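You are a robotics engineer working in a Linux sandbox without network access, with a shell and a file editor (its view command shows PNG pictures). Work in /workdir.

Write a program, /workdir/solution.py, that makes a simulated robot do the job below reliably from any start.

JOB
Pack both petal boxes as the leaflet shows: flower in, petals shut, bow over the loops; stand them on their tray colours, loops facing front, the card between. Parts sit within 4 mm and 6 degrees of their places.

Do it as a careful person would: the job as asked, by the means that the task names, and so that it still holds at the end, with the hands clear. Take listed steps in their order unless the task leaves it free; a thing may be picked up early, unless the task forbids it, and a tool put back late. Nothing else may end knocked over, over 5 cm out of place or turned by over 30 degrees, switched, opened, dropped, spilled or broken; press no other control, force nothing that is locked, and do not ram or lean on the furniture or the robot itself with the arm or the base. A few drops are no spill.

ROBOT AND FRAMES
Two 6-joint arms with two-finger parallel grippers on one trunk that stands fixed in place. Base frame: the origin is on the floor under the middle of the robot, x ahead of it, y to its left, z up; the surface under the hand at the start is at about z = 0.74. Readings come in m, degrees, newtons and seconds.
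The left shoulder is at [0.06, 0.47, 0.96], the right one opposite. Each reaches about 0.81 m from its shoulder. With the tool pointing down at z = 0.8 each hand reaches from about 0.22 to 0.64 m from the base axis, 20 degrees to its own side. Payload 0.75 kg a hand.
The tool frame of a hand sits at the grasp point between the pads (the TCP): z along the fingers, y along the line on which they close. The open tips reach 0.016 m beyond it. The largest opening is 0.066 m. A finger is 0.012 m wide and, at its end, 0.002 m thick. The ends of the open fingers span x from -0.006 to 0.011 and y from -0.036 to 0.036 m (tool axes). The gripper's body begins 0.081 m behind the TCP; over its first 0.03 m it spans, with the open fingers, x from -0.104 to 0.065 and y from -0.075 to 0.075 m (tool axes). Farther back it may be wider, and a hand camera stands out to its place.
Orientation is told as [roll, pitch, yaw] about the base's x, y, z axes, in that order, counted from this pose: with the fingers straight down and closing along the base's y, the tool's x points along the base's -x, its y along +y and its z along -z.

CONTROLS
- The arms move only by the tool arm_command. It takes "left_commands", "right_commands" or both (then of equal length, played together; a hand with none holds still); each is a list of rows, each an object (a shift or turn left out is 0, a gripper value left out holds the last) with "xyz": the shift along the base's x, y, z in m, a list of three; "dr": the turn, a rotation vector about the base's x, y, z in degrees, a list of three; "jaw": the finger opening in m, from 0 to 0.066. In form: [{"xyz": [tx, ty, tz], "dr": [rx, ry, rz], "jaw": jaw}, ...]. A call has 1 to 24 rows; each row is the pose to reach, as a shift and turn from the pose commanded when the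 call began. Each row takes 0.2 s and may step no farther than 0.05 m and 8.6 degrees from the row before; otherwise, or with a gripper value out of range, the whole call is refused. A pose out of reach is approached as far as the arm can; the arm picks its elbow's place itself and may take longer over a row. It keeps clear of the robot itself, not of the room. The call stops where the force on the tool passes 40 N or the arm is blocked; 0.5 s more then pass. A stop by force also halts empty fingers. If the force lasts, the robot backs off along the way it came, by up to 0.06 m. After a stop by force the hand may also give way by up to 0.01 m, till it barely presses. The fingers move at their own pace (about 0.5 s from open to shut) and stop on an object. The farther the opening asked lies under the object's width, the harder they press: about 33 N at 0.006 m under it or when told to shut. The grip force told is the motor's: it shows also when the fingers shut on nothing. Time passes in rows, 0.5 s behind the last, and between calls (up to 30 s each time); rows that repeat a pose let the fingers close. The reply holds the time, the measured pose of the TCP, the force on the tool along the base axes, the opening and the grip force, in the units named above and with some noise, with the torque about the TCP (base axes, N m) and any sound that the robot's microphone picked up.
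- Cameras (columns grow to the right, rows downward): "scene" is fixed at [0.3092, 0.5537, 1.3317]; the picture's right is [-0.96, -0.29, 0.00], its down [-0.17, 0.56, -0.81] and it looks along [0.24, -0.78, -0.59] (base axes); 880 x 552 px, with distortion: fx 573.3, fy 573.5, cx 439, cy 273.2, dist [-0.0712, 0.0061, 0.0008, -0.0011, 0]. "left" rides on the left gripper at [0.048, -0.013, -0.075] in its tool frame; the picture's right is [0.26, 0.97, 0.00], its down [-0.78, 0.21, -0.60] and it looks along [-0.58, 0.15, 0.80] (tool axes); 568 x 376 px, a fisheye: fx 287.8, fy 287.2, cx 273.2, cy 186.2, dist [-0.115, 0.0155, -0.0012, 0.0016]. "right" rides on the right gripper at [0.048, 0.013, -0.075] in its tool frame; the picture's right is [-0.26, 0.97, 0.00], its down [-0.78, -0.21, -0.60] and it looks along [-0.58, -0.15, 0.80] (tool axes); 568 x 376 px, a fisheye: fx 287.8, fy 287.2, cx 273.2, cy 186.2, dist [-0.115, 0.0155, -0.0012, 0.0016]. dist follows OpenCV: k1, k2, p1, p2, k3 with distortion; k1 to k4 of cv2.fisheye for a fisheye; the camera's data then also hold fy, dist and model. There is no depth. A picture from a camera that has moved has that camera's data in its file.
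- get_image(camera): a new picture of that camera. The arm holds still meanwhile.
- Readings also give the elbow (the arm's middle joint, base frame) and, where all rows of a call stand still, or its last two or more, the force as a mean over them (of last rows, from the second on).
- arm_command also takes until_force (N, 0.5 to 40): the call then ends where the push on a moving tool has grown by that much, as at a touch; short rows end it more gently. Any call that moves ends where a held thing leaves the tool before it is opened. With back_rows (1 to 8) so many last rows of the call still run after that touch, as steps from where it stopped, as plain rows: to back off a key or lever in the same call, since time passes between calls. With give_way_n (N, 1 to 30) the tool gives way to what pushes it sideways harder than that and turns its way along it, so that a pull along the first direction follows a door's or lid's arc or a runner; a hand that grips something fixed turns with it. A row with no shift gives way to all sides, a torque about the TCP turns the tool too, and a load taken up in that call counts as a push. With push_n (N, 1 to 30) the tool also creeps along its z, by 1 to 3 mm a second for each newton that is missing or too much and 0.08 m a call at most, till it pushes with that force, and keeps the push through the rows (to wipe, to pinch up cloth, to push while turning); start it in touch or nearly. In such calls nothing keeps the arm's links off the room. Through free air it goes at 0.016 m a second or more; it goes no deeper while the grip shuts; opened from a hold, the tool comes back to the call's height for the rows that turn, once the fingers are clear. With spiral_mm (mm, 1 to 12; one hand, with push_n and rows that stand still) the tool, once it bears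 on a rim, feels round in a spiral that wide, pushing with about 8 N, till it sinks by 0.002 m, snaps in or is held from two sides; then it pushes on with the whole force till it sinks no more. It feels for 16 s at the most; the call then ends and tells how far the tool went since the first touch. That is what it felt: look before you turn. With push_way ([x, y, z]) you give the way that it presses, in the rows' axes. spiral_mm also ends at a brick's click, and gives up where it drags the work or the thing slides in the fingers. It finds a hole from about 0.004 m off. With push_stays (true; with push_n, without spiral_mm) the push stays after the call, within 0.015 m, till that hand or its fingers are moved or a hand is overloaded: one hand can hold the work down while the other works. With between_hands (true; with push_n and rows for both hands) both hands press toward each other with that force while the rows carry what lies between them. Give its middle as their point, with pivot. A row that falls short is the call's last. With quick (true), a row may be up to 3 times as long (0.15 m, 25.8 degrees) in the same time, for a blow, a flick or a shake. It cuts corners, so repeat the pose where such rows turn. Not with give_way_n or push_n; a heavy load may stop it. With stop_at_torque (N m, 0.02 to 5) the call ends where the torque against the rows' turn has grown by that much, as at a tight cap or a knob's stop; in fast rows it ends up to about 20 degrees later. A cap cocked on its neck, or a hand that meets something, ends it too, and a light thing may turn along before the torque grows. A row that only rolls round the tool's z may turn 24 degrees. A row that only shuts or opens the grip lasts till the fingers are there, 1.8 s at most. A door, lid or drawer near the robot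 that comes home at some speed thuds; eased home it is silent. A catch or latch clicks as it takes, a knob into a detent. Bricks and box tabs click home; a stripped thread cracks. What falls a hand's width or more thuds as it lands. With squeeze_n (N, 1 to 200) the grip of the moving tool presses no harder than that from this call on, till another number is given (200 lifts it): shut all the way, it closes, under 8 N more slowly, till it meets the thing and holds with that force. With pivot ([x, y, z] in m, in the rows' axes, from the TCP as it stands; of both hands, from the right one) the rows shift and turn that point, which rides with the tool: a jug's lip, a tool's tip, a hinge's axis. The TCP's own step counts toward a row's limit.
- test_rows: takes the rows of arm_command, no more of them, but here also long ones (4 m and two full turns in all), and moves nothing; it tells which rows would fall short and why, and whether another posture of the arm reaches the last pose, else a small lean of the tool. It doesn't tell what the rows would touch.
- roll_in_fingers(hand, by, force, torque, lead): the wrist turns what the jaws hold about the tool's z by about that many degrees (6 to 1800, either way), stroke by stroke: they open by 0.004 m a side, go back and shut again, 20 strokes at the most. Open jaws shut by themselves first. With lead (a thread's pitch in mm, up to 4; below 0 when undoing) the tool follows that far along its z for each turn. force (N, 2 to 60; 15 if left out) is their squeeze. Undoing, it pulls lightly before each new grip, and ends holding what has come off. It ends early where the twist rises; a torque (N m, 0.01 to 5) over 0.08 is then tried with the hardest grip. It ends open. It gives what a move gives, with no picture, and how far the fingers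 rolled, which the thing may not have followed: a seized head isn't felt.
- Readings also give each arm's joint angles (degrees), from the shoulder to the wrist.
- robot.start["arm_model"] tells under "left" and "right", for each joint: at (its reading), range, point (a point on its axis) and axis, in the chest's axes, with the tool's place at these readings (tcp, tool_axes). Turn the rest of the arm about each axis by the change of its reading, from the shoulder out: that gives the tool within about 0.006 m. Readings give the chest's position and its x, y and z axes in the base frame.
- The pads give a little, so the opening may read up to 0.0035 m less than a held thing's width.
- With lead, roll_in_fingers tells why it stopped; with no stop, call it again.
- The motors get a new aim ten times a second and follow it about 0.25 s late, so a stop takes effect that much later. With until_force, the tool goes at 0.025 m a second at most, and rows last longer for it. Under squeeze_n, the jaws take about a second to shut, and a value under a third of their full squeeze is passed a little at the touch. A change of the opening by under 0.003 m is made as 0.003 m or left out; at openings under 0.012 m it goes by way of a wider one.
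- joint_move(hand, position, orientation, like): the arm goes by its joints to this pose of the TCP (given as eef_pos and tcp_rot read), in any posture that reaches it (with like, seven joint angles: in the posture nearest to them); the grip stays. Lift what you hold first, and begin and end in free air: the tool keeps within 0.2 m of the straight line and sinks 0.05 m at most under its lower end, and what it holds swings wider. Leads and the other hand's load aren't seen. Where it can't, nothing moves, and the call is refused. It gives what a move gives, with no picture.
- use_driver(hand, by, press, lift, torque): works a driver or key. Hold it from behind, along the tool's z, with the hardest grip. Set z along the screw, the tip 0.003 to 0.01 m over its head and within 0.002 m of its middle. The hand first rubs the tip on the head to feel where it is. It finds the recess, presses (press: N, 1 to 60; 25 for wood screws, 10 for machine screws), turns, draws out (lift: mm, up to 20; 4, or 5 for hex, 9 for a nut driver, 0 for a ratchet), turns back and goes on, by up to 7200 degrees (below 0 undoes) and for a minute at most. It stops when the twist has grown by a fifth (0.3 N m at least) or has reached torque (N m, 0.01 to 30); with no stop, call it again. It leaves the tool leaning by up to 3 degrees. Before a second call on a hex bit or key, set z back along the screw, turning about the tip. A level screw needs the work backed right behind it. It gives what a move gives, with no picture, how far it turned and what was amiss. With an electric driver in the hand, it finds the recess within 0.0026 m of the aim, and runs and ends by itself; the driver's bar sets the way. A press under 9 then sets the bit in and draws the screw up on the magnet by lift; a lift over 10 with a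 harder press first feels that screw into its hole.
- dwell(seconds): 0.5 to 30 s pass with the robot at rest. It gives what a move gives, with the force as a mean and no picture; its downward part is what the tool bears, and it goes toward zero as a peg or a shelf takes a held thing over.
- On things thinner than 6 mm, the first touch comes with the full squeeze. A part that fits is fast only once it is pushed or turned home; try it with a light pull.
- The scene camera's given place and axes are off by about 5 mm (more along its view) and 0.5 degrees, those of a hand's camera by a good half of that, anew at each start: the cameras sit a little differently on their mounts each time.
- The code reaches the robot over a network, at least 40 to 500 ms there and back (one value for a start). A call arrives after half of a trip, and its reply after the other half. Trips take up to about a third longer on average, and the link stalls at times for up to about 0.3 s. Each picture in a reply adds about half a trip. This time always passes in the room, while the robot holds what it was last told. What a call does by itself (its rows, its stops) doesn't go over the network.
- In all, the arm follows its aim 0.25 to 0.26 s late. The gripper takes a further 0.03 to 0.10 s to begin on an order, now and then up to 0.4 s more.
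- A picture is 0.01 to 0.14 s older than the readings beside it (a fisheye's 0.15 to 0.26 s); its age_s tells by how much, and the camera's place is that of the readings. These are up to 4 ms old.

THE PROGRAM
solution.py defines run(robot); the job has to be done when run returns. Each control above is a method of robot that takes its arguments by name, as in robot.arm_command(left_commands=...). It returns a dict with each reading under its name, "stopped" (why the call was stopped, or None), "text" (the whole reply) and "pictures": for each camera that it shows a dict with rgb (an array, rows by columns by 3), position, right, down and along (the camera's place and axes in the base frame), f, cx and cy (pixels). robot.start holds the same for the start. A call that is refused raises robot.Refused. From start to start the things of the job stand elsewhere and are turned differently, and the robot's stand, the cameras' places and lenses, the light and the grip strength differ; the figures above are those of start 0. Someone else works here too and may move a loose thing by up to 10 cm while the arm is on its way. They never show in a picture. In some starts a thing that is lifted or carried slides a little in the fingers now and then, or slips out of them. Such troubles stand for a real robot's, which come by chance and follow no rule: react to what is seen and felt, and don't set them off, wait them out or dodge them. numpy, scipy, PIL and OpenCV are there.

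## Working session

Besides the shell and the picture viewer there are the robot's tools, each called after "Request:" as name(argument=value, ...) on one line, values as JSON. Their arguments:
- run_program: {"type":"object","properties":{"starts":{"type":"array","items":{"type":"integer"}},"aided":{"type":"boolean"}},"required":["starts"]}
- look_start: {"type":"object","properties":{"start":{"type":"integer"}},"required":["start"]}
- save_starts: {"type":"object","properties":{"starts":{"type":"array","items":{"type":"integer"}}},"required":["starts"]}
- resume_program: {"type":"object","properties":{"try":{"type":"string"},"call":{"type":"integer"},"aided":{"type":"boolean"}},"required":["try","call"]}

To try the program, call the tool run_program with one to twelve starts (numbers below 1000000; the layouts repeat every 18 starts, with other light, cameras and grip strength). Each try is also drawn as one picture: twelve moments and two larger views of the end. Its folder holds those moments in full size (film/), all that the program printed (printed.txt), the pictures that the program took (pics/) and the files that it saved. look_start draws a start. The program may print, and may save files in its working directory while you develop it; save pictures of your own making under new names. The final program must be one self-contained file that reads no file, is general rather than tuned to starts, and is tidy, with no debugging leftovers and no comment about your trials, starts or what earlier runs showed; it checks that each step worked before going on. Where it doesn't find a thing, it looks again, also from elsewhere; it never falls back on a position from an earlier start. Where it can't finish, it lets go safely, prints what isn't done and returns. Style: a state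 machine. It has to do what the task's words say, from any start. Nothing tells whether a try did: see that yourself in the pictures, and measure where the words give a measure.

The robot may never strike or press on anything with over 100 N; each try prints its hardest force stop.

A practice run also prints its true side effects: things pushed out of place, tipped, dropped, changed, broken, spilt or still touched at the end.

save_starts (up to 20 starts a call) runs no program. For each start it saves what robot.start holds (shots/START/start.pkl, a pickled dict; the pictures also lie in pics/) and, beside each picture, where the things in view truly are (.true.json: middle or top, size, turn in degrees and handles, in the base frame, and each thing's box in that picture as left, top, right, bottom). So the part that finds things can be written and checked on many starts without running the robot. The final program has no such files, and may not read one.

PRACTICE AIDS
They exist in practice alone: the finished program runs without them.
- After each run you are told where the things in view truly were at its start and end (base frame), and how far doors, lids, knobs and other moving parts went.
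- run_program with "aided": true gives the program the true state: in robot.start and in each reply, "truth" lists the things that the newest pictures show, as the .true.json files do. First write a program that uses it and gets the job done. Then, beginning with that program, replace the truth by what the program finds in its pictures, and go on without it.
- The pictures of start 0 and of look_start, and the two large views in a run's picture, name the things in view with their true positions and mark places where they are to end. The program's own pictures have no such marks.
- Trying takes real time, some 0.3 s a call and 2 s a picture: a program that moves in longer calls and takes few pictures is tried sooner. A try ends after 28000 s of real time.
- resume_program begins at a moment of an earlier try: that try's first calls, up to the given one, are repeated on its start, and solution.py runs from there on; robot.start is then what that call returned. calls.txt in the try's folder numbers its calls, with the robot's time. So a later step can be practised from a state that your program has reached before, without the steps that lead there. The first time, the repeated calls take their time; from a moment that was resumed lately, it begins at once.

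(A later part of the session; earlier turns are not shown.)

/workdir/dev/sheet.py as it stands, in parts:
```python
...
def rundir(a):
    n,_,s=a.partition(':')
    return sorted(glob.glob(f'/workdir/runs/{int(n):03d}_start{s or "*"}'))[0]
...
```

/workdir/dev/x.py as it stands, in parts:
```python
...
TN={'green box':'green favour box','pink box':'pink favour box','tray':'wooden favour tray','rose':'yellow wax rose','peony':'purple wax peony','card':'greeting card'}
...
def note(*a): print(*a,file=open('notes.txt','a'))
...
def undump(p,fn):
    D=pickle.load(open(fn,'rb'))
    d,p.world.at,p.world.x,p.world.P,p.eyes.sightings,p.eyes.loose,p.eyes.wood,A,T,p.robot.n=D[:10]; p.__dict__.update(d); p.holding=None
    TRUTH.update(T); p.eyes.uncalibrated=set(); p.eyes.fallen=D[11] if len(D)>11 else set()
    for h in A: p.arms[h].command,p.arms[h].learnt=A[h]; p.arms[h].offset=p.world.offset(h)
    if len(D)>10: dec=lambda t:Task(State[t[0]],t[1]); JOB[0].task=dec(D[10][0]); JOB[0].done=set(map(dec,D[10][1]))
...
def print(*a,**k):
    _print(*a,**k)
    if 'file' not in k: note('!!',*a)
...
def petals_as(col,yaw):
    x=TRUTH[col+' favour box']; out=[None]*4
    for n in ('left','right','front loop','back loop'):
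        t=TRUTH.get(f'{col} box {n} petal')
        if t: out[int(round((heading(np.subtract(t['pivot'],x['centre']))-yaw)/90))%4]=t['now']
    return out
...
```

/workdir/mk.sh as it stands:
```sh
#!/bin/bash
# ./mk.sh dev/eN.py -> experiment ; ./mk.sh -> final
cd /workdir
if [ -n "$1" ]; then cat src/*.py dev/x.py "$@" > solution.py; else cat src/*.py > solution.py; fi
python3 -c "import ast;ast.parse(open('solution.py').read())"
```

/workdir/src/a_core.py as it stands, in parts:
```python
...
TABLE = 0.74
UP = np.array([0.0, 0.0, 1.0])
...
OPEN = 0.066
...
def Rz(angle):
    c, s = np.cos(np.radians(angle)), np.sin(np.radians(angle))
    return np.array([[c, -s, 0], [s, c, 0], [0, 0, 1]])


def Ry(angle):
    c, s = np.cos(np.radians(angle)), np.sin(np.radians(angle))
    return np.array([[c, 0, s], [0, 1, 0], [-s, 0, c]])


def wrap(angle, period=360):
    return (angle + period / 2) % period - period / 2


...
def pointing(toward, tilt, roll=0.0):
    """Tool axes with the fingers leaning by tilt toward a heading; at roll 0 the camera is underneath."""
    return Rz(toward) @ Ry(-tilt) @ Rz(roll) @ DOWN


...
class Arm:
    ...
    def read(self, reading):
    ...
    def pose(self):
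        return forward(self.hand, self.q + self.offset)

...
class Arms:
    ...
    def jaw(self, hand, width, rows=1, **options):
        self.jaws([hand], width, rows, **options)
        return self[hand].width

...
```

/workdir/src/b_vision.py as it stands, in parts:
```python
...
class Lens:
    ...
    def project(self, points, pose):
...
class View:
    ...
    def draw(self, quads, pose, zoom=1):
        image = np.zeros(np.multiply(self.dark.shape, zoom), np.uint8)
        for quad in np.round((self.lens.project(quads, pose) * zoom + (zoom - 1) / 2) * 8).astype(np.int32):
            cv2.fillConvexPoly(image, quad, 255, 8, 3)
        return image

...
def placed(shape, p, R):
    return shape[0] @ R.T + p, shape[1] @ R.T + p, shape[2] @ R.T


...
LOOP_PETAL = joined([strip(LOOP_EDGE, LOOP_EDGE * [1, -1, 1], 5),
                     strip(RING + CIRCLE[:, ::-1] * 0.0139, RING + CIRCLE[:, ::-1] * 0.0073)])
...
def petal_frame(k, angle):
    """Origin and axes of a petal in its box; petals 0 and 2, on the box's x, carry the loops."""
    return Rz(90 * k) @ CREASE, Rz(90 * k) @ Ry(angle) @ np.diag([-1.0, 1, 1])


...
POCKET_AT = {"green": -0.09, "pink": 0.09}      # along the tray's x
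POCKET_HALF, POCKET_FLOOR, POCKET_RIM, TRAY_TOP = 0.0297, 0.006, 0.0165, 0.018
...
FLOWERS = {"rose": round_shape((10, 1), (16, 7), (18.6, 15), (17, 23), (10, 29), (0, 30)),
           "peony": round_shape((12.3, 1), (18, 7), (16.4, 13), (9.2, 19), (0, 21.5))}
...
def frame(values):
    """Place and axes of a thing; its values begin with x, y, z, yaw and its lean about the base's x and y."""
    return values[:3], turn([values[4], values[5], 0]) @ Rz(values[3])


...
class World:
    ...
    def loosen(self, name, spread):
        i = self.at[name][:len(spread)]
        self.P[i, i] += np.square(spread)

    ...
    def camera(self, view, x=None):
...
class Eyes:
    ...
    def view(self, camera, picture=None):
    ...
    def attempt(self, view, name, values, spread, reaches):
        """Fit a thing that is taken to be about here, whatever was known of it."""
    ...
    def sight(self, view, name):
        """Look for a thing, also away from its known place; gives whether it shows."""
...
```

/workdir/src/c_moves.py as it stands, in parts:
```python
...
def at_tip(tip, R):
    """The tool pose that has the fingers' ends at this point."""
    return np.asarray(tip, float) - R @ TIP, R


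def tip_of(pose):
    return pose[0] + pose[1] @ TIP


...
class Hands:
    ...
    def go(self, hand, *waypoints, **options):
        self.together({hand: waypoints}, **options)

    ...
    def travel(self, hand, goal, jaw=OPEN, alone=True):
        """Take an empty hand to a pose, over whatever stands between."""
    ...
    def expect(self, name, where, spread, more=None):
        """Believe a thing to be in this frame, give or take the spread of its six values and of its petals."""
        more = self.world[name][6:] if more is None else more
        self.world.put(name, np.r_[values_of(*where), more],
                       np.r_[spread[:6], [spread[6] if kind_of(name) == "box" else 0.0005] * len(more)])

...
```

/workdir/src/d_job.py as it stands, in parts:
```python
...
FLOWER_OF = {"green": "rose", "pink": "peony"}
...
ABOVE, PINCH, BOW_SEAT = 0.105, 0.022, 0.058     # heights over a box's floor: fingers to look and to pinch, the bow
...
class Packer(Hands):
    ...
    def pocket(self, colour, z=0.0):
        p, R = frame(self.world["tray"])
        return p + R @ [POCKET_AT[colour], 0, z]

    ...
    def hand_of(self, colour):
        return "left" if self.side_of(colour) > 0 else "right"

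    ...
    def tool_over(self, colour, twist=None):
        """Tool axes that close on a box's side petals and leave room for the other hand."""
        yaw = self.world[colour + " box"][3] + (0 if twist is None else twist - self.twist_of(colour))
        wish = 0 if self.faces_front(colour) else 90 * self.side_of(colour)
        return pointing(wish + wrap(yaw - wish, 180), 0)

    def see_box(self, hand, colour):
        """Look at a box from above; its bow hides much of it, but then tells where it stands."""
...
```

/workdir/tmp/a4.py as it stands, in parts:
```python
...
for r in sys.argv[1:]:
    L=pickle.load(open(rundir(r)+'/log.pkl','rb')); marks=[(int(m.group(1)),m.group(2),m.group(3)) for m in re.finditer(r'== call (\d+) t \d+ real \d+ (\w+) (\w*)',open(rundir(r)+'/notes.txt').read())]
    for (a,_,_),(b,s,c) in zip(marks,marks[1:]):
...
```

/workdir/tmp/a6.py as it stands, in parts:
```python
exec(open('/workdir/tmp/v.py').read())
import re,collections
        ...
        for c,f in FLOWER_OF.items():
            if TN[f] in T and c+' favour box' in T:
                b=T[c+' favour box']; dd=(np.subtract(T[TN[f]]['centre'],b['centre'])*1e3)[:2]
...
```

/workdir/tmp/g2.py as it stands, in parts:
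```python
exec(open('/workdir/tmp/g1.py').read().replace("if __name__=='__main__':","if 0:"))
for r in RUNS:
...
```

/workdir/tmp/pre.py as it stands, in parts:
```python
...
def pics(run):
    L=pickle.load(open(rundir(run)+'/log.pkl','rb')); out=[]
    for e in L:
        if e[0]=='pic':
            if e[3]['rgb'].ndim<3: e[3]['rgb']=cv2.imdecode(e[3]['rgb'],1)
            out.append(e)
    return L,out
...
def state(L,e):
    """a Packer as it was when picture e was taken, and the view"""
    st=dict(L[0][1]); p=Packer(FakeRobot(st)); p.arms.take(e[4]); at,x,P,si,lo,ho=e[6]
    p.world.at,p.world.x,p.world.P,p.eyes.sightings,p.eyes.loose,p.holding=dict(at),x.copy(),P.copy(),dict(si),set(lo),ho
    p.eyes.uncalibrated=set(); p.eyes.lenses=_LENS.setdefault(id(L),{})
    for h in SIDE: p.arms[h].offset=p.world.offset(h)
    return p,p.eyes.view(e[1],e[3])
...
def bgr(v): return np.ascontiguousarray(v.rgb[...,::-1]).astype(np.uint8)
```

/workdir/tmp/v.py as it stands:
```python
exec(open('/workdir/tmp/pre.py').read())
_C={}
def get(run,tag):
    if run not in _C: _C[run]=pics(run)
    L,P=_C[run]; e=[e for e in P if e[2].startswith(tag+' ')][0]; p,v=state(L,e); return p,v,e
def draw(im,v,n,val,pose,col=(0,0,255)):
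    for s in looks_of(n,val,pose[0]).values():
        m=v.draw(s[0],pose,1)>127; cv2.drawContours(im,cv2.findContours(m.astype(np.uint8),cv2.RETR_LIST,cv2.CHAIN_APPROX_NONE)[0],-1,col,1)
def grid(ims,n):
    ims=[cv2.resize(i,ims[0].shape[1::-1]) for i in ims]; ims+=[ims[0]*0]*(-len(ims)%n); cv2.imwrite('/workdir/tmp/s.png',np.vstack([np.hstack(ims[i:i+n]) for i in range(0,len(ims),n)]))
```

```bash
cd /workdir && python3 tmp/a4.py 52:114 52:115 52:118 52:120 | sed 's/ | /|/g' | cut -c1-1500; grep -A14 'FLOWER pink -> SINK' runs/052_start114/notes.txt | cut -c1-220 | head -12
```

```text
52:114 green h(0,1,-63) b(1,-1,16) f(1,-1,31) F3|h(0,1,-72) b(1,-1,16) f(1,-1,31) F2|h(0,2,-74) b(1,-1,16) f(1,-1,31) F1|h(-1,2,-75) b(1,-1,15) f(1,-1,31) F3|h(-1,3,-78) b(0,0,12) f(1,-1,27) F2|h(-3,4,-80) b(0,0,10) f(0,-1,26) F2|h(-0,2,-80) b(0,0,10) f(0,-1,25) F2|h(-0,3,-81) b(0,-1,9) f(0,-1,24) F3|h(-0,3,-82) b(0,-1,8) f(0,-2,23) F8|h(-0,3,-83) b(0,-1,8) f(0,-2,23) F8|h(0,3,-83) b(0,-1,7) f(0,-2,23) F12|h(-2,5,-82) b(-1,-1,7) f(-1,0,24) F-0 end f (3,1,22) b (3,1,6)
52:114 pink h(3,-0,-74) b(2,0,16) f(1,-1,27) F3|h(3,-1,-82) b(2,0,16) f(1,-1,27) F3|h(2,-2,-83) b(2,0,16) f(1,-1,27) F3|h(2,-1,-83) b(2,0,16) f(1,-1,27) F3|h(2,-2,-85) b(2,0,16) f(1,-1,27) F3|h(3,-0,-87) b(2,0,16) f(1,-1,27) F2|h(1,-2,-89) b(1,-1,14) f(-1,-3,25) F3|h(2,-2,-92) b(1,0,12) f(-1,-3,23) F3|h(2,-1,-93) b(1,0,11) f(-1,-2,21) F1|h(2,-1,-95) b(0,1,9) f(-1,-3,20) F7|h(2,-1,-95) b(0,1,9) f(-1,-3,20) F6|h(2,-1,-95) b(0,1,9) f(-1,-3,20) F9|h(2,-0,-95) b(0,1,9) f(-1,-3,20) F12|h(2,-0,-95) b(0,1,9) f(-1,-3,20) F12|h(3,1,-13) b(1,1,9) f(-2,-3,20) F-3|h(-0,-3,-87) b(1,1,9) f(-2,-3,20) F3|h(0,-2,-94) b(1,1,9) f(-2,-3,20) F4|h(1,-1,-94) b(1,1,9) f(-2,-3,20) F5|h(1,-1,-95) b(1,1,9) f(-1,-3,20) F9|h(1,-1,-95) b(1,1,9) f(-1,-3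,20) F13|h(2,-1,-96) b(1,1,9) f(-1,-3,20) F15|h(2,-1,-96) b(1,1,9) f(-1,-3,20) F14|h(2,-1,-95) b(1,1,9) f(-1,-3,20) F12 end f (8,-2,17) b (3,1,6)
52:115 green h(-1,0,-67) b(2,0,16) f(3,0,32) F2|h(-0,0,-74) b(2,0,16) f(3,0,32) F3|h(-0,1,-76) b(2,0,16) f(3,0,32) F2|h(0,-1,-77) b(2,0,15) f(3,0,30) F2|h(-1,0,-80) b(0,1,13) f(2,0,28) F1|h(-1,-0,-82) b(0,1,11) f(1,0,26) F2|h(-3,-0,-84) b(0,0,8) f(1,-1,24) F3|h(-3,-2,-84) b(0,0,8) f(1,-2,23) F3|h(-3,-2,-85) b(0,0,8) f(1,-2,23) F7|h(-3,-2,-85) b(0,0,8) f(1,-3,23) F12|h(-3,-2,-85) b(0,0,7) f(1,-3,23) F10 end f (-1,-5,22) b (1,-1,6)
52:115 pink h(0,-1,-77) b(2,-0,16) f(3,-1,27) F4|h(1,-1,-84) b(2,-0,16) f(3,-1,27) F3|h(-1,-1,-85) b(2,-0,16) f(3,-1,27) F-5|h(-0,0,-82) b(2,-0,16) f(3,-1,27) F-4|h(-0,0,-83) b(2,-0,16) f(3,-1,27) F3|h(-1,-1,-87) b(2,-0,16) f(3,-1,27) F2|h(-0,-0,-88) b(2,1,15) f(3,-0,26) F2|h(-1,1,-89) b(1,-0,14) f(3,1,24) F2|h(-1,-1,-91) b(1,-0,12) f(3,-0,22) F5|h(-1,-1,-93) b(1,1,10) f(3,1,20) F2|h(0,1,-94) b(1,1,10) f(4,3,20) F4|h(0,1,-94) b(1,1,9) f(4,3,20) F10|h(0,1,-94) b(1,1,9) f(4,3,20) F12|h(0,1,-95) b(1,1,9) f(4,3,20) F12 end f (1,4,17) b (3,-1,6)
52:118 green h(-3,2,-72) b(-2,1,16) f(-2,3,32) F3|h(-1,3,-80) b(-2,1,16) f(-2,3,31) F2|h(-0,2,-76) b(-2,1,16) f(-2,3,31) F-4|h(-0,3,-78) b(-2,1,16) f(-2,3,31) F1|h(0,2,-79) b(-2,1,16) f(-2,3,31) F1|h(0,1,-78) b(-2,1,16) f(-2,3,31) F-4|h(1,2,-80) b(-2,1,16) f(-2,3,31) F2|h(0,2,-82) b(-1,1,14) f(-2,3,29) F2|h(-0,1,-86) b(0,0,10) f(-1,2,26) F3|h(1,-0,-87) b(0,0,9) f(-1,1,24) F2|h(1,-1,-88) b(0,0,8) f(-1,1,24) F3|h(2,-1,-88) b(0,0,8) f(0,1,24) F6|h(2,-1,-88) b(-2,0,8) f(-2,1,23) F10|h(3,-2,-88) b(-1,0,8) f(-1,0,23) F9 end f (-3,0,22) b (-3,0,6)
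52:118 pink h(-1,-0,-74) b(1,-0,16) f(1,-1,27) F2|h(-1,2,-81) b(1,-0,16) f(1,-1,27) F2|h(0,1,-82) b(1,-0,16) f(1,-1,27) F1|h(-1,-0,-82) b(1,-0,16) f(1,-1,27) F-3|h(-0,2,-81) b(1,-0,16) f(1,-1,27) F-2|h(-1,1,-81) b(1,-0,16) f(1,-1,27) F2|h(-1,1,-85) b(1,1,16) f(1,-1,27) F3|h(-1,1,-88) b(-0,-0,14) f(1,-1,25) F2|h(-1,1,-88) b(-0,-0,13) f(1,-1,24) F2|h(0,3,-89) b(1,1,12) f(2,1,23) F3|h(-0,3,-92) b(-0,1,9) f(2,1,20) F6|h(0,4,-92) b(-0,1,9) f(2,1,20) F7|h(1,5,-92) b(-0,1,9) f(3,3,20) F12|h(1,5,-93) b(1,1,9) f(3,3,20) F10 end f (-2,3,17) b (1,-0,6)
52:120 green h(2,1,-63) b(1,1,16) f(1,1,31) F3|h(2,2,-71) b(1,1,16) f(1,1,31) F4|h(1,2,-73) b(1,1,16) f(1,1,31) F1|h(2,1,-74) b(1,1,15) f(2,1,30) F3|h(2,-0,-75) b(1,0,13) f(2,-1,29) F3|h(2,0,-78) b(0,0,10) f(1,-1,26) F3|h(1,1,-80) b(0,-1,9) f(1,-2,24) F3|h(1,1,-81) b(0,-1,8) f(1,-2,24) F5|h(1,1,-81) b(0,-1,8) f(1,-2,23) F8|h(1,1,-81) b(0,-1,8) f(1,-2,23) F10|h(1,1,-81) b(0,-1,8) f(1,-3,23) F11 end f (-3,-4,22) b (-1,-1,6)
52:120 pink h(-3,-1,-75) b(2,1,17) f(1,1,27) F3|h(-3,-1,-82) b(2,1,17) f(1,1,27) F2|h(-4,-1,-84) b(2,1,17) f(1,1,27) F2|h(-4,-0,-86) b(2,1,16) f(1,1,27) F3|h(-5,0,-87) b(2,1,15) f(1,1,26) F5|h(-4,-0,-90) b(2,1,13) f(2,1,23) F4|h(-4,-0,-90) b(2,0,12) f(2,1,23) F6|h(-2,-3,-93) b(1,1,10) f(2,1,20) F4|h(-2,-3,-93) b(1,1,9) f(2,1,20) F6|h(-1,-3,-93) b(1,1,9) f(2,1,20) F10|h(-1,-2,-93) b(1,1,9) f(2,2,20) F12 end f (-1,1,17) b (0,-1,6)
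== call 231 t 466 real 548 FLOWER pink -> SINK
  c234 r pink box: fit 100 sight 98 sur 1 [334.4 -89.6 759.7  89.7   0.6  -0.5  71.5  79.   71.4  65.9] true [335 -88 756] yaw -90.0 tilt 0.0 [70.3, 66.1, 70.6, 79.1]
  c252 r pink box: fit 94 sight 98 sur 3 [333.  -89.3 749.1  89.7   0.2  -0.5  13.3  24.8  21.2  19.4] true [334 -87 749] yaw -90.0 tilt 0.0 [20.3, 18.2, 12.6, 23.7]
  c264 r pink box: fit 94 sight 96 sur 2 [333.  -89.4 747.8  89.5  -0.2  -0.3   7.9  19.6  14.5  12.4] true [334 -87 746] yaw -90.0 tilt 0.0 [14.0, 11.3, 7.0, 18.9]
== call 264 t 518 real 623 SINK pink -> SHUT
  c267 r pink box: fit 96 sight 95 sur 0 [333.2 -89.4 747.8  89.4  -0.   -0.5   7.3  19.8  14.4  12.2] true [334 -87 746] yaw -90.0 tilt 0.0 [14.0, 11.3, 7.0, 18.9]
  c270 l green box: fit 93 sight 83 sur 0 [334.6  89.4 747.3 -90.5  -0.1  -0.    5.8  19.3  17.4  11.4] true [332  91 746] yaw -90.0 tilt 0.0 [3.2, 18.5, 17.6, 11.7]
  G c284 t552 g [5.3 5.6] true [0.6, 5.0, 0.6, 5.7] yaw -86.0 -86.3 tray [0.334, 0.002] -90.0 hand [336.1  94.6 783.6] card 0 fl [1. 0.]
  G c286 t554 p [5.  4.8] true [0.4, 5.5, 0.6, 5.1] yaw -94.0 85.2 tray [0.334, 0.002] -90.0 hand [333.7 -95.  783.5] card 0 fl [-3. -5.]
== call 287 t 557 real 681 SHUT  -> BOW
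  c291 l second bow: fit 94 sight 100 sur 0 [395.6 401.2 740.    2.9  -0.   -0. ] true [390 403 746] yaw -176.0 tilt 0.0 
  c299 l green box: fit 88 sight 64 sur 0 [336.6  89.  746.  -86.4  -0.   -0.   -0.1   5.6   0.1   5.9] true [334  92 746] yaw -86.0 tilt 0.0 [0.6, 5.0, 0.6, 5.7]
```

```bash
cd /workdir && cat > tmp/f1.py <<'E'
exec(open('/workdir/tmp/v.py').read())
import re
def after_sink(r):
    txt=open(rundir(r)+'/notes.txt').read(); marks=[(int(m.group(1)),m.group(2),m.group(3)) for m in re.finditer(r'== call (\d+) t \d+ real \d+ (\w+) (\w*)',txt)]
    if r not in _C: _C[r]=pics(r)
    for (a,_,_),(b,s,c) in zip(marks,marks[1:]):
        if s=='SINK':
            for e in [e for e in _C[r][1] if a<int(e[2].split()[0][1:])<=b and e[1]!='scene'][1:]:
                yield c,e
if __name__=='__main__':
    ims=[]
    for r in sys.argv[1:]:
        for c,e in after_sink(r):
            p,v=state(_C[r][0],e); p.eyes.sight(v,c+' box'); pose=p.world.camera(v); b=p.world[c+' box']
            uv=v.lens.project(b[:3]+UP*0.03,pose).astype(int); im=bgr(v)
            im=cv2.resize(np.pad(im,((100,100),(100,100),(0,0)))[uv[1]+10:uv[1]+190,uv[0]+10:uv[0]+190],(360,360),interpolation=cv2.INTER_CUBIC); cv2.putText(im,r+' '+e[2].split()[0],(3,14),0,0.5,(255,255,255)); ims.append(im)
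    grid(ims,4)
E
python3 tmp/f1.py 52:114 52:115 52:118 52:120 52:112
```

```text
(no output)
```

View /workdir/tmp/s.png

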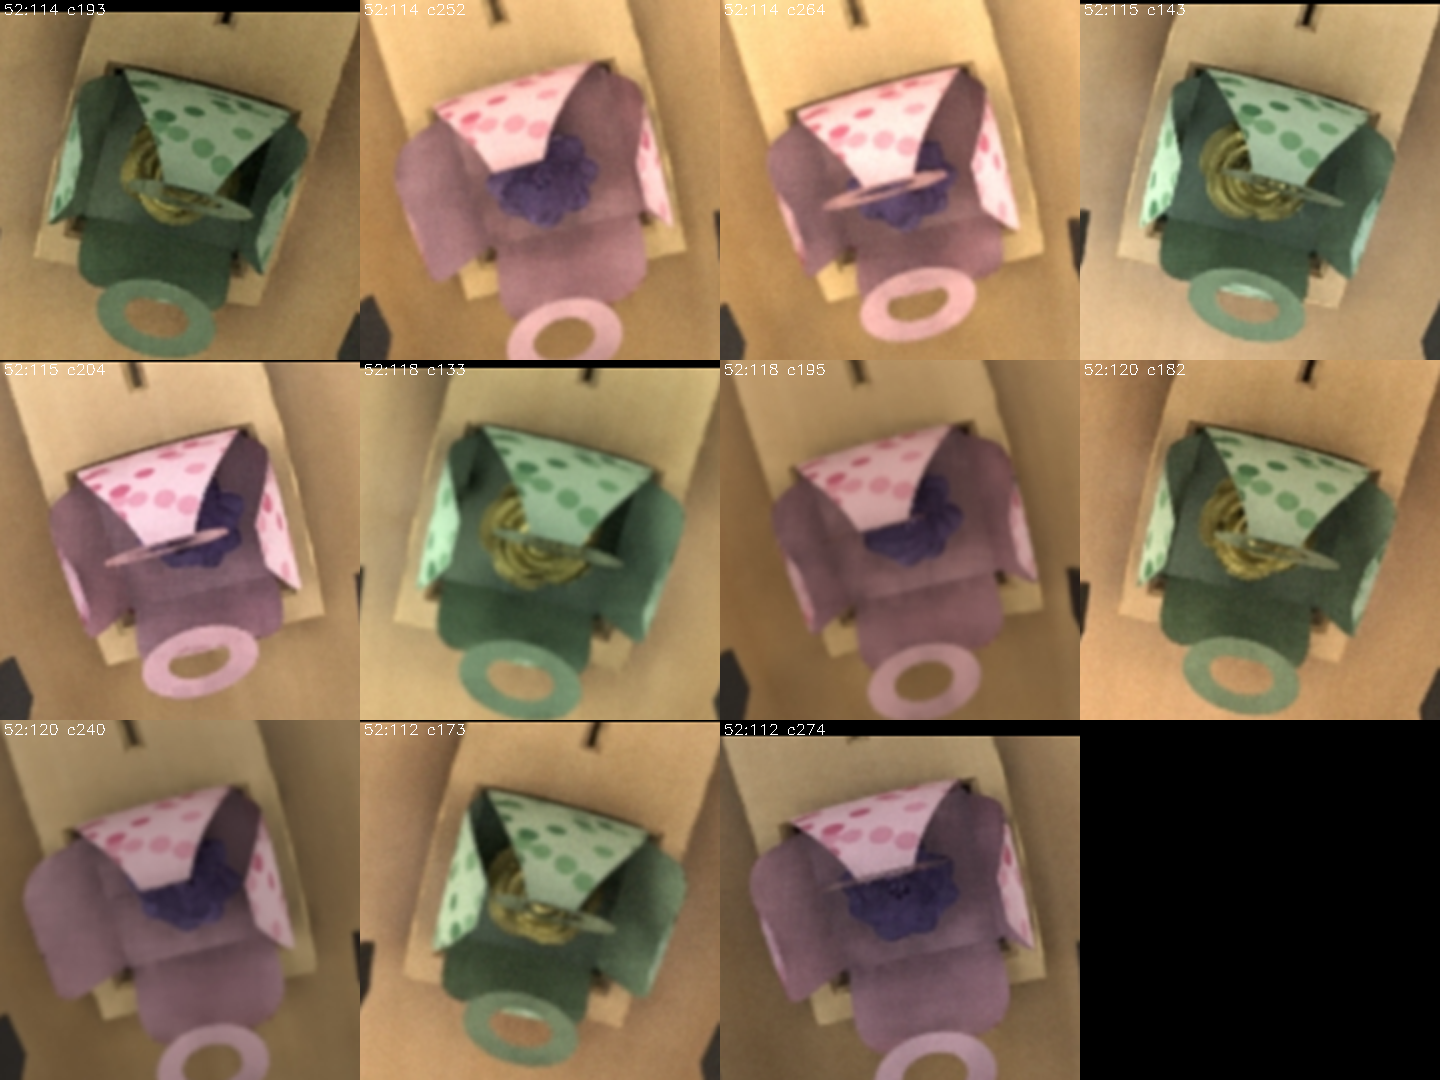

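```bash
cd /workdir && cat > tmp/f2.py <<'E'
exec(open('/workdir/tmp/f1.py').read().split("if __name__")[0])
errs=[]; ims=[]
for r in sys.argv[1:]:
    for c,e in after_sink(r):
        p,v=state(_C[r][0],e); ok=p.eyes.sight(v,c+' box'); pose=p.world.camera(v); b=p.world[c+' box']; f=FLOWER_OF[c]
        near=0 if (pose[0]-b[:3])@frame(b)[1][:,0]>0 else 2
        q=placed(placed(LOOP_PETAL,*petal_frame(near,b[6+near])),*frame(b))[0]
        v.dark|=cv2.dilate(v.draw(q,pose),np.ones((5,5),np.uint8))>0
        T=e[5]; tb=T[c+' favour box']; tr=(np.subtract(T[TN[f]]['centre'],tb['centre'])*1e3)[:2]
        fit=p.eyes.attempt(v,f,np.r_[b[:3]+UP*0.001,0,0,0],np.array([0.005,0.005,0.0003,.1,.1,.1]),(12,8,5,3,3))
        x=fit.x[p.world.at[f]]; est=(x[:2]-fit.x[p.world.at[c+' box']][:2])*1e3
        print(r,c,e[2].split()[0],ok,'fit %.2f sight %.2f'%(fit.fitting,fit.in_sight),'est',np.round(est,1),'true',tr,'err',np.round(est-tr,1),'z %.1f %.0f'%(b[2]*1e3,tb['centre'][2]*1e3)); errs.append((c=='green',*(est-tr)))
errs=np.array(errs)
for g in (1,0): print(errs[errs[:,0]==g,1:].mean(0),errs[errs[:,0]==g,1:].std(0))
E
python3 tmp/f2.py 52:114 52:115 52:118 52:120 52:112 52:113 50:117 50:118 50:119 50:120 50:121 50:123
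```

```text
52:114 green c193 True fit 0.75 sight 0.29 est [ 0.1 -2.1] true [0. 0.] err [ 0.1 -2.1] z 747.6 746
52:114 pink c252 True fit 1.00 sight 0.70 est [-1.9 -3. ] true [-3. -4.] err [1.1 1. ] z 749.1 749
52:114 pink c264 True fit 0.82 sight 0.52 est [-2.6 -3.6] true [-3. -6.] err [0.4 2.4] z 747.8 746
52:115 green c143 True fit 0.83 sight 0.17 est [ 0.5 -0.7] true [ 1. -2.] err [-0.5  1.3] z 747.5 746
52:115 pink c204 True fit 0.87 sight 0.47 est [2.4 1.8] true [3. 1.] err [-0.6  0.8] z 747.8 746
52:118 green c133 True fit 1.00 sight 0.24 est [-0.1 -0.2] true [0. 1.] err [-0.1 -1.2] z 747.7 747
52:118 pink c195 True fit 1.00 sight 0.61 est [1.9 2.9] true [2. 2.] err [-0.1  0.9] z 748.4 749
52:120 green c182 True fit 0.83 sight 0.21 est [-0.3 -1.5] true [ 1. -1.] err [-1.3 -0.5] z 747.8 747
52:120 pink c240 True fit 1.00 sight 0.50 est [1.4 1.5] true [1. 2.] err [ 0.4 -0.5] z 748.6 749
52:112 green c173 True fit 0.75 sight 0.29 est [ 1.  -1.5] true [-1.  0.] err [ 2.  -1.5] z 747.6 746
52:112 pink c274 True fit 1.00 sight 0.62 est [-0.6 -0.7] true [-1.  0.] err [ 0.4 -0.7] z 748.7 749
52:113 green c150 True fit 0.83 sight 0.18 est [-0.9  0.3] true [-1. -1.] err [0.1 1.3] z 747.8 746
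52:113 pink c226 True fit 1.00 sight 0.50 est [0.1 0.1] true [1. 0.] err [-0.9  0.1] z 748.0 746
50:117 green c124 True fit 0.67 sight 0.18 est [0.7 0. ] true [0. 1.] err [ 0.7 -1. ] z 747.7 748
50:117 pink c194 True fit 1.00 sight 0.65 est [-0.3 -0.9] true [0. 0.] err [-0.3 -0.9] z 749.4 749
50:118 green c121 True fit 0.88 sight 0.27 est [ 1.6 -1.8] true [3. 0.] err [-1.4 -1.8] z 747.5 746
50:118 pink c171 True fit 1.00 sight 0.70 est [ 0.4 -0.2] true [ 0. -1.] err [0.4 0.8] z 748.5 749
50:118 pink c177 True fit 1.00 sight 0.59 est [0.7 0.4] true [1. 0.] err [-0.3  0.4] z 748.0 749
50:119 green c151 True fit 1.00 sight 0.56 est [0.8 1.6] true [0. 1.] err [0.8 0.6] z 747.7 747
50:119 pink c219 True fit 1.00 sight 0.25 est [0.1 0.1] true [1. 0.] err [-0.9  0.1] z 749.0 749
50:120 green c133 True fit 0.57 sight 0.26 est [-0.8 -0.4] true [2. 2.] err [-2.8 -2.4] z 747.8 748
50:120 pink c244 True fit 0.96 sight 0.73 est [ 0.5 -1.1] true [ 0. -2.] err [0.5 0.9] z 748.4 750
50:120 pink c250 True fit 1.00 sight 0.72 est [ 1.  -1.2] true [ 1. -1.] err [-0.  -0.2] z 748.4 749
50:120 pink c256 True fit 0.55 sight 0.34 est [1.2 1.2] true [3. 2.] err [-1.8 -0.8] z 747.4 746
50:121 green c130 True fit 0.56 sight 0.32 est [-0.  -0.8] true [-2.  1.] err [ 2.  -1.8] z 747.8 747
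50:121 pink c181 True fit 1.00 sight 0.53 est [1.3 3.5] true [1. 3.] err [0.3 0.5] z 748.6 749
50:123 green c163 True fit 0.83 sight 0.21 est [-1.  -0.1] true [0. 0.] err [-1.  -0.1] z 747.6 748
50:123 pink c211 True fit 1.00 sight 0.50 est [0.7 2. ] true [0. 1.] err [0.7 1. ] z 748.6 748
[-0.11 -0.77] [1.35 1.23]
[-0.05  0.37] [0.71 0.84]
```

```bash
cd /workdir && sed -i 's/v.dark|=cv2/v.dark=cv2/' tmp/f2.py && python3 tmp/f2.py 52:114 52:115 52:118 52:120 52:112 52:113 50:117 50:118 50:119 50:120 50:121 50:123 | grep -v pink; cat > tmp/f3.py <<'E'
exec(open('/workdir/tmp/f1.py').read().split("if __name__")[0])
ims=[]
for r in sys.argv[1:]:
    for c,e in after_sink(r):
        if c!='green': continue
        p,v=state(_C[r][0],e); p.eyes.sight(v,c+' box'); pose=p.world.camera(v); b=p.world[c+' box']
        uv=v.lens.project(b[:3]+UP*0.03,pose).astype(int); im=PAL[v.kind]; draw(im,v,'rose',np.r_[b[:3],0,0,0],pose)
        im=cv2.resize(np.pad(im,((100,100),(100,100),(0,0)))[uv[1]+40:uv[1]+160,uv[0]+40:uv[0]+160],(300,300),interpolation=cv2.INTER_NEAREST); cv2.putText(im,r+' '+e[2].split()[0],(3,14),0,0.5,(255,255,255)); ims.append(im)
grid(ims,4)
E
python3 tmp/f3.py 52:114 52:115 52:118 52:120 52:112 52:113 50:117 50:118 50:119 50:120 50:121 50:123
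```

```text
52:114 green c193 True fit 0.88 sight 0.57 est [ 0.2 -1.2] true [0. 0.] err [ 0.2 -1.2] z 747.6 746
52:115 green c143 True fit 1.00 sight 0.59 est [ 1.4 -1.7] true [ 1. -2.] err [0.4 0.3] z 747.5 746
52:118 green c133 True fit 1.00 sight 0.62 est [ 0.1 -0.3] true [0. 1.] err [ 0.1 -1.3] z 747.7 747
52:120 green c182 True fit 1.00 sight 0.54 est [ 1.5 -2.6] true [ 1. -1.] err [ 0.5 -1.6] z 747.8 747
52:112 green c173 True fit 0.93 sight 0.54 est [ 0.5 -1. ] true [-1.  0.] err [ 1.5 -1. ] z 747.6 746
52:113 green c150 True fit 0.94 sight 0.59 est [ 0. -1.] true [-1. -1.] err [1. 0.] z 747.8 746
50:117 green c124 True fit 0.94 sight 0.61 est [0.5 0. ] true [0. 1.] err [ 0.5 -1. ] z 747.7 748
50:118 green c121 True fit 1.00 sight 0.57 est [ 1.8 -1.5] true [3. 0.] err [-1.2 -1.5] z 747.5 746
50:119 green c151 True fit 1.00 sight 0.63 est [0.6 1.6] true [0. 1.] err [0.6 0.6] z 747.7 747
50:120 green c133 True fit 0.82 sight 0.61 est [0.6 0.1] true [2. 2.] err [-1.4 -1.9] z 747.8 748
50:121 green c130 True fit 0.94 sight 0.63 est [-1.1 -0.1] true [-2.  1.] err [ 0.9 -1.1] z 747.8 747
50:123 green c163 True fit 0.82 sight 0.61 est [0.  0.2] true [0. 0.] err [0.  0.2] z 747.6 748
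[ 0.27 -0.8 ] [0.81 0.79]
[0.09 0.41] [0.52 0.79]
```

View /workdir/tmp/s.png

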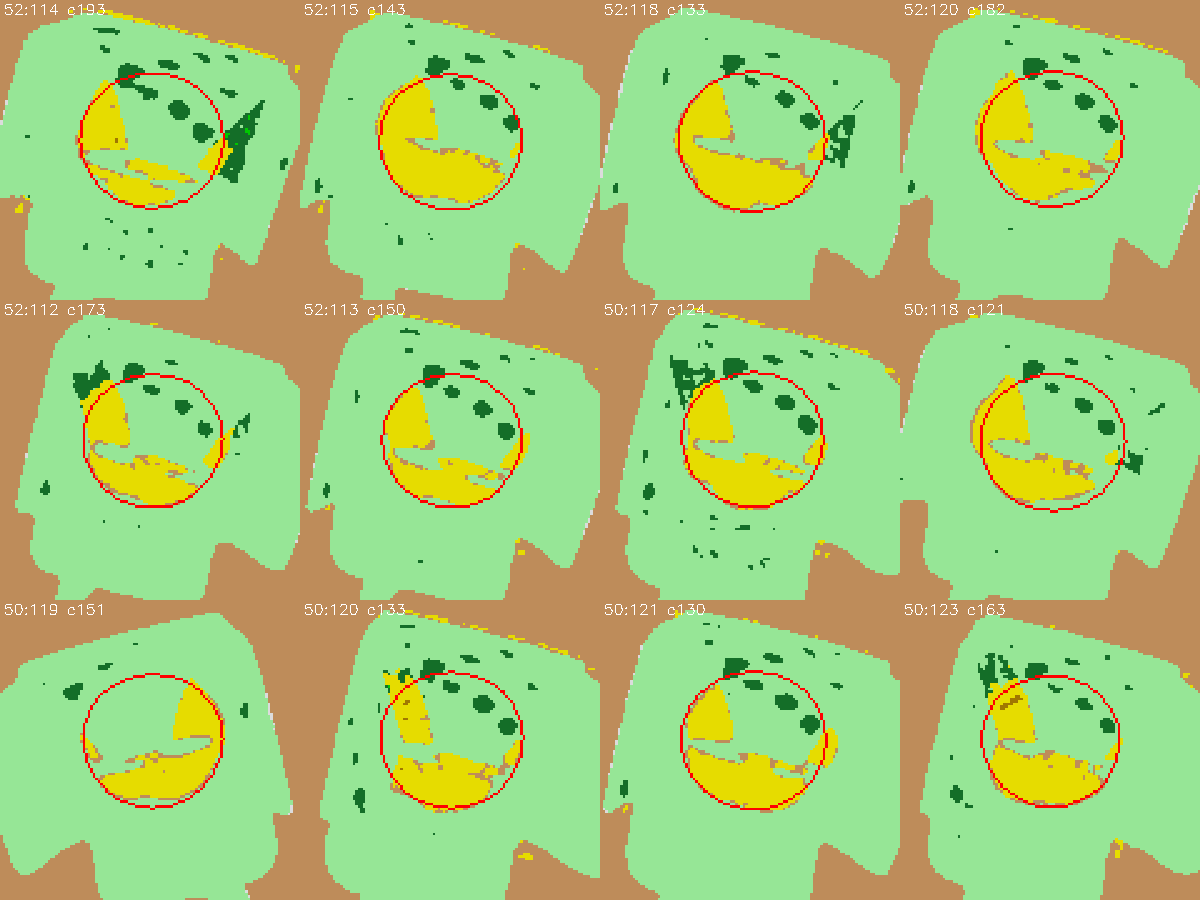

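```bash
cd /workdir && grep -h "FLOWER .* -> SINK" runs/052_start11[458]/notes.txt && cat > dev/k.py <<'E'
def flower_off(p,hand,colour):
    name,flower=colour+' box',FLOWER_OF[colour]
    p.world.loosen(name,[0.001,0.001,0.0003,1.5,0,0,4,4,4,4]); view=p.eyes.view(hand); p.eyes.sight(view,name)
    box,pose=p.world[name],p.world.camera(view); at,R=frame(box)
    ks=[k for k in range(4) if k%2==0 and (pose[0]-at)@(R@Rz(90*k))[:,0]>-0.025]
    q=np.vstack([placed(placed(LOOP_PETAL,*petal_frame(k,box[6+k])),at,R)[0] for k in ks])
    view.dark=cv2.dilate(view.draw(q,pose),np.ones((5,5),np.uint8))>0
    fit=p.eyes.attempt(view,flower,np.r_[box[:3]+UP*0.001,0,0,0],np.array([0.005,0.005,0.0003,.1,.1,.1]),(12,8,5,3,3))
    return (fit.x[p.world.at[flower]][:3]-fit.x[p.world.at[name]][:3])*[1,1,0],fit
def st(p,colour):
    t=TRUTH[TN['tray']]; pk=np.array(t['centre'])+Rz(t['yaw'])@[POCKET_AT[colour],0,-0.009]; b=TRUTH[colour+' favour box']; f=TRUTH[TN[FLOWER_OF[colour]]]
    g=lambda v:'(%.0f,%.0f,%.0f)'%tuple(np.multiply(v,1e3))
    return 'b%s f-b%s %s F%.0f'%(g(b['centre']-pk),g(np.subtract(f['centre'],b['centre'])),petals_as(colour,0),p.arms[p.hand_of(colour)].force[2])
def press(p,colour,R,start,end,depth,step=0.002,first=False):
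    name,hand=colour+' box',p.hand_of(colour); height=FLOWERS[FLOWER_OF[colour]][0][...,2].max(); box=p.world[name]
    p.arms.jaw(hand,0)
    p.go(hand,at_tip(start+UP*(height+0.008),R),step=0.012 if first else 0.008,free=first)
    a=st(p,colour)
    floor=np.r_[end[:2],TABLE+POCKET_FLOOR]
    p.go(hand,at_tip(start+UP*(height+0.001),R),*[at_tip(floor+UP*(height-depth),R)]*2,step=step,free=False)
    b=st(p,colour); miss=np.round((tip_of(p.arms[hand].pose)-floor-UP*height)*1e3,1)
    p.go(hand,at_tip(floor+UP*(height+0.006),R),step=0.003,free=False); c=st(p,colour)
    p.go(hand,at_tip(floor+UP*ABOVE,R),(*at_tip(floor+UP*ABOVE,R),OPEN),step=0.012)
    p.expect(name,(floor+UP*0.001,Rz(box[3])),[0.002,0.002,0.0015,2,1.5,1.5,7],[15]*4)
    off,fit=flower_off(p,hand,colour)
    note('P',colour,'move',np.round((end-start)[:2]*1e3,1),'\n   before',a,'\n   down',b,'miss',miss,'\n   up',c,'\n   end',st(p,colour),'est',np.round(off[:2]*1e3,1),'fit %.2f %.2f'%(fit.fitting,fit.in_sight))
    return off
def trial(p,colour,yaw,tilt,n=3):
    name,hand,flower=colour+' box',p.hand_of(colour),FLOWER_OF[colour]
    shift=np.clip(p.pocket(colour)-p.world[flower][:3],-0.003,0.003)*[1,1,0]
    R0=p.tool_over(colour) if yaw else pointing(wrap(p.world[name][3],90),0)
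    R=R0@Ry(tilt)
    p.travel(hand,at_tip(p.world[name][:3]+UP*ABOVE,R)); p.see_box(hand,colour)
    box=p.world[name]; note('start',st(p,colour),'tool z',R[:,2])
    off=press(p,colour,R,box[:3],box[:3]+shift,0,first=True)
    for i in range(n):
        box=p.world[name]; goal=np.array([[0,0,0],[0.002,0.002,0],[0,0,0],[-0.002,0.002,0],[0,0,0]])[i]
        off=press(p,colour,R,box[:3]+off,box[:3]+goal,0.0005)
E
cat > dev/e51.py <<'E'
def main(p):
    undump(p,'/workdir/runs/052_start114/s231.pkl'); trial(p,'pink',0,10)
E
./mk.sh dev/k.py dev/e51.py; python3 - <<'E'
exec(open('/workdir/src/a_core.py').read())
print((pointing(0,0)@Ry(10))[:,2], pointing(0,10)[:,2])
E
```

```text
== call 173 t 360 real 409 FLOWER green -> SINK
== call 231 t 466 real 548 FLOWER pink -> SINK
== call 124 t 231 real 268 FLOWER green -> SINK
== call 183 t 322 real 391 FLOWER pink -> SINK
== call 112 t 228 real 279 FLOWER green -> SINK
== call 174 t 332 real 421 FLOWER pink -> SINK
[-0.17364818  0.         -0.98480775] [ 0.17364818  0.         -0.98480775]
```

```bash
cd /workdir && cat > dev/e51.py <<'E'
def main(p):
    undump(p,'/workdir/runs/052_start114/s231.pkl'); trial(p,'pink',0,-8)
E
./mk.sh dev/k.py dev/e51.py
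```

```text
(no output)
```

Request:
resume_program(try="runs/052_start114", call=231, aided=true)

```text
start 114: the program ran to its end; ended at 527 s after 31 calls; force stops 0; side effects: none; picture: runs/053_start114/film.png
truly, at the start (base frame, m): wooden favour tray middle [0.538, -0.063, 0.749], turned -84.0 degrees; green favour box middle [0.378, 0.114, 0.74], turned -67.0 degrees; yellow wax rose middle [0.419, -0.038, 0.755], turned -23.0 degrees; ribbon bow middle [0.328, 0.003, 0.746], turned -176.0 degrees; pink favour box middle [0.31, -0.083, 0.74], turned -105.0 degrees; purple wax peony middle [0.429, -0.343, 0.75], turned 62.0 degrees; ribbon bow middle [0.529, -0.287, 0.746], turned -4.0 degrees; greeting card middle [0.622, -0.273, 0.773], turned -97.0 degrees; green box back loop petal middle [0.4, 0.062, 0.757], turned to 72.1 degrees (shut 0.0, open 70.0); green box right petal middle [0.332, 0.094, 0.752], turned to 72.2 degrees (shut 0.0, open 70.0); pink box front loop petal middle [0.324, -0.028, 0.757], turned to 72.1 degrees (shut 0.0, open 70.0); green box front loop petal middle [0.355, 0.166, 0.757], turned to 72.1 degrees (shut 0.0, open 70.0); green box left petal middle [0.424, 0.134, 0.752], turned to 72.2 degrees (shut 0.0, open 70.0); pink box right petal middle [0.261, -0.07, 0.752], turned to 72.2 degrees (shut 0.0, open 70.0); pink box left petal middle [0.358, -0.096, 0.752], turned to 72.2 degrees (shut 0.0, open 70.0); pink box back loop petal middle [0.295, -0.138, 0.757], turned to 72.1 degrees (shut 0.0, open 70.0)
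truly, at the end (base frame, m): wooden favour tray middle [0.333, 0.003, 0.749], turned -90.0 degrees; green favour box middle [0.332, 0.092, 0.746], turned -90.0 degrees; yellow wax rose middle [0.333, 0.092, 0.762], turned 19.0 degrees; ribbon bow middle [0.39, 0.403, 0.746], turned -176.0 degrees; pink favour box middle [0.335, -0.087, 0.75], turned -90.0 degrees; purple wax peony middle [0.337, -0.088, 0.76], turned 35.0 degrees; ribbon bow middle [0.529, -0.287, 0.746], turned -4.0 degrees; greeting card middle [0.622, -0.273, 0.773], turned -97.0 degrees; pink box front loop petal middle [0.335, -0.055, 0.783], turned to 17.9 degrees (shut 0.0, open 70.0); pink box back loop petal middle [0.335, -0.118, 0.783], turned to 17.1 degrees (shut 0.0, open 70.0); pink box left petal middle [0.363, -0.087, 0.775], turned to 8.2 degrees (shut 0.0, open 70.0); pink box right petal middle [0.297, -0.087, 0.772], turned to 33.6 degrees (shut 0.0, open 70.0); green box back loop petal middle [0.333, 0.069, 0.78], turned to 3.2 degrees (shut 0.0, open 70.0); green box left petal middle [0.365, 0.092, 0.771], turned to 18.5 degrees (shut 0.0, open 70.0); green box right petal middle [0.303, 0.092, 0.772], turned to 11.7 degrees (shut 0.0, open 70.0); brass finial middle [0.289, 0.53, 0.755], turned -90.0 degrees
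truly, parts that move: green box back loop petal turns from 0 (shut) to 70 (open) degrees: 72.1 at the start, 3.2 to 72.1 on the way, 3.2 at the end; green box right petal turns from 0 (shut) to 70 (open) degrees: 72.2 at the start, 11.7 to 84 on the way, 11.7 at the end; pink box front loop petal turns from 0 (shut) to 70 (open) degrees: 72.1 at the start, 16.6 to 72.1 on the way, 17.9 at the end; green box front loop petal turns from 0 (shut) to 70 (open) degrees: 72.1 at the start, 17.3 to 72.1 on the way, 17.6 at the end; green box left petal turns from 0 (shut) to 70 (open) degrees: 72.2 at the start, 18.4 to 84 on the way, 18.5 at the end; pink box right petal turns from 0 (shut) to 70 (open) degrees: 72.2 at the start, 31.7 to 79.2 on the way, 33.6 at the end; pink box left petal turns from 0 (shut) to 70 (open) degrees: 72.2 at the start, 6.6 to 84 on the way, 8.2 at the end; pink box back loop petal turns from 0 (shut) to 70 (open) degrees: 72.1 at the start, 13.8 to 72.1 on the way, 17.1 at the end
```

```bash
cd /workdir; cat $(ls -d runs/*_start114 | tail -1)/notes.txt | grep -v '^  c[0-9]' | cut -c1-200
```

```text
start b(2,0,16) f-b(-1,-1,11) [66.1, 70.6, 79.1, 70.3] F-2 tool z [ 0.14 -0.   -0.99]
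P pink move [-0.2  1.4] 
   before b(2,0,16) f-b(-1,-1,11) [66.1, 70.6, 79.1, 70.3] F3 
   down b(2,0,9) f-b(0,1,11) [8.2, 21.1, 31.7, 14.6] F12 miss [3.  1.4 6.5] 
   up b(2,-1,9) f-b(0,-1,11) [7.7, 19.9, 32.2, 15.8] F-2 
   end b(2,-1,9) f-b(-1,-1,11) [8.2, 17.6, 33.0, 16.8] F-3 est [ 0.1 -1.6] fit 1.00 1.00
P pink move [-0.1  1.6] 
   before b(2,-1,9) f-b(-1,-1,11) [8.1, 17.4, 33.0, 17.0] F3 
   down b(2,-1,9) f-b(1,1,11) [7.2, 21.1, 32.3, 14.7] F9 miss [2.9 1.9 5.7] 
   up b(2,0,9) f-b(1,-2,11) [6.6, 19.3, 33.4, 16.5] F-1 
   end b(2,0,9) f-b(1,-2,11) [6.9, 16.6, 34.1, 18.0] F-3 est [ 1.  -0.9] fit 1.00 1.00
P pink move [1.  2.9] 
   before b(2,0,9) f-b(1,-2,11) [6.9, 16.6, 34.1, 18.0] F2 
   down b(2,0,9) f-b(2,0,11) [6.9, 22.0, 35.1, 13.8] F11 miss [1.9 2.  5. ] 
   up b(2,0,10) f-b(2,-1,10) [7.8, 20.9, 32.7, 14.9] F-0 
   end b(2,0,9) f-b(2,-1,11) [7.9, 19.0, 33.3, 15.3] F-2 est [ 1.4 -0.4] fit 1.00 1.00
P pink move [-1.4  0.4] 
   before b(2,0,9) f-b(2,-1,11) [7.8, 18.6, 33.2, 15.7] F2 
   down b(2,0,9) f-b(2,0,11) [8.0, 19.4, 32.3, 16.2] F10 miss [1.9 0.9 4.8] 
   up b(2,0,9) f-b(2,-1,11) [8.1, 18.7, 32.5, 17.0] F-4 
   end b(2,0,10) f-b(2,-1,10) [8.2, 17.9, 33.6, 17.1] F-4 est [ 1.4 -0.6] fit 1.00 1.00
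```

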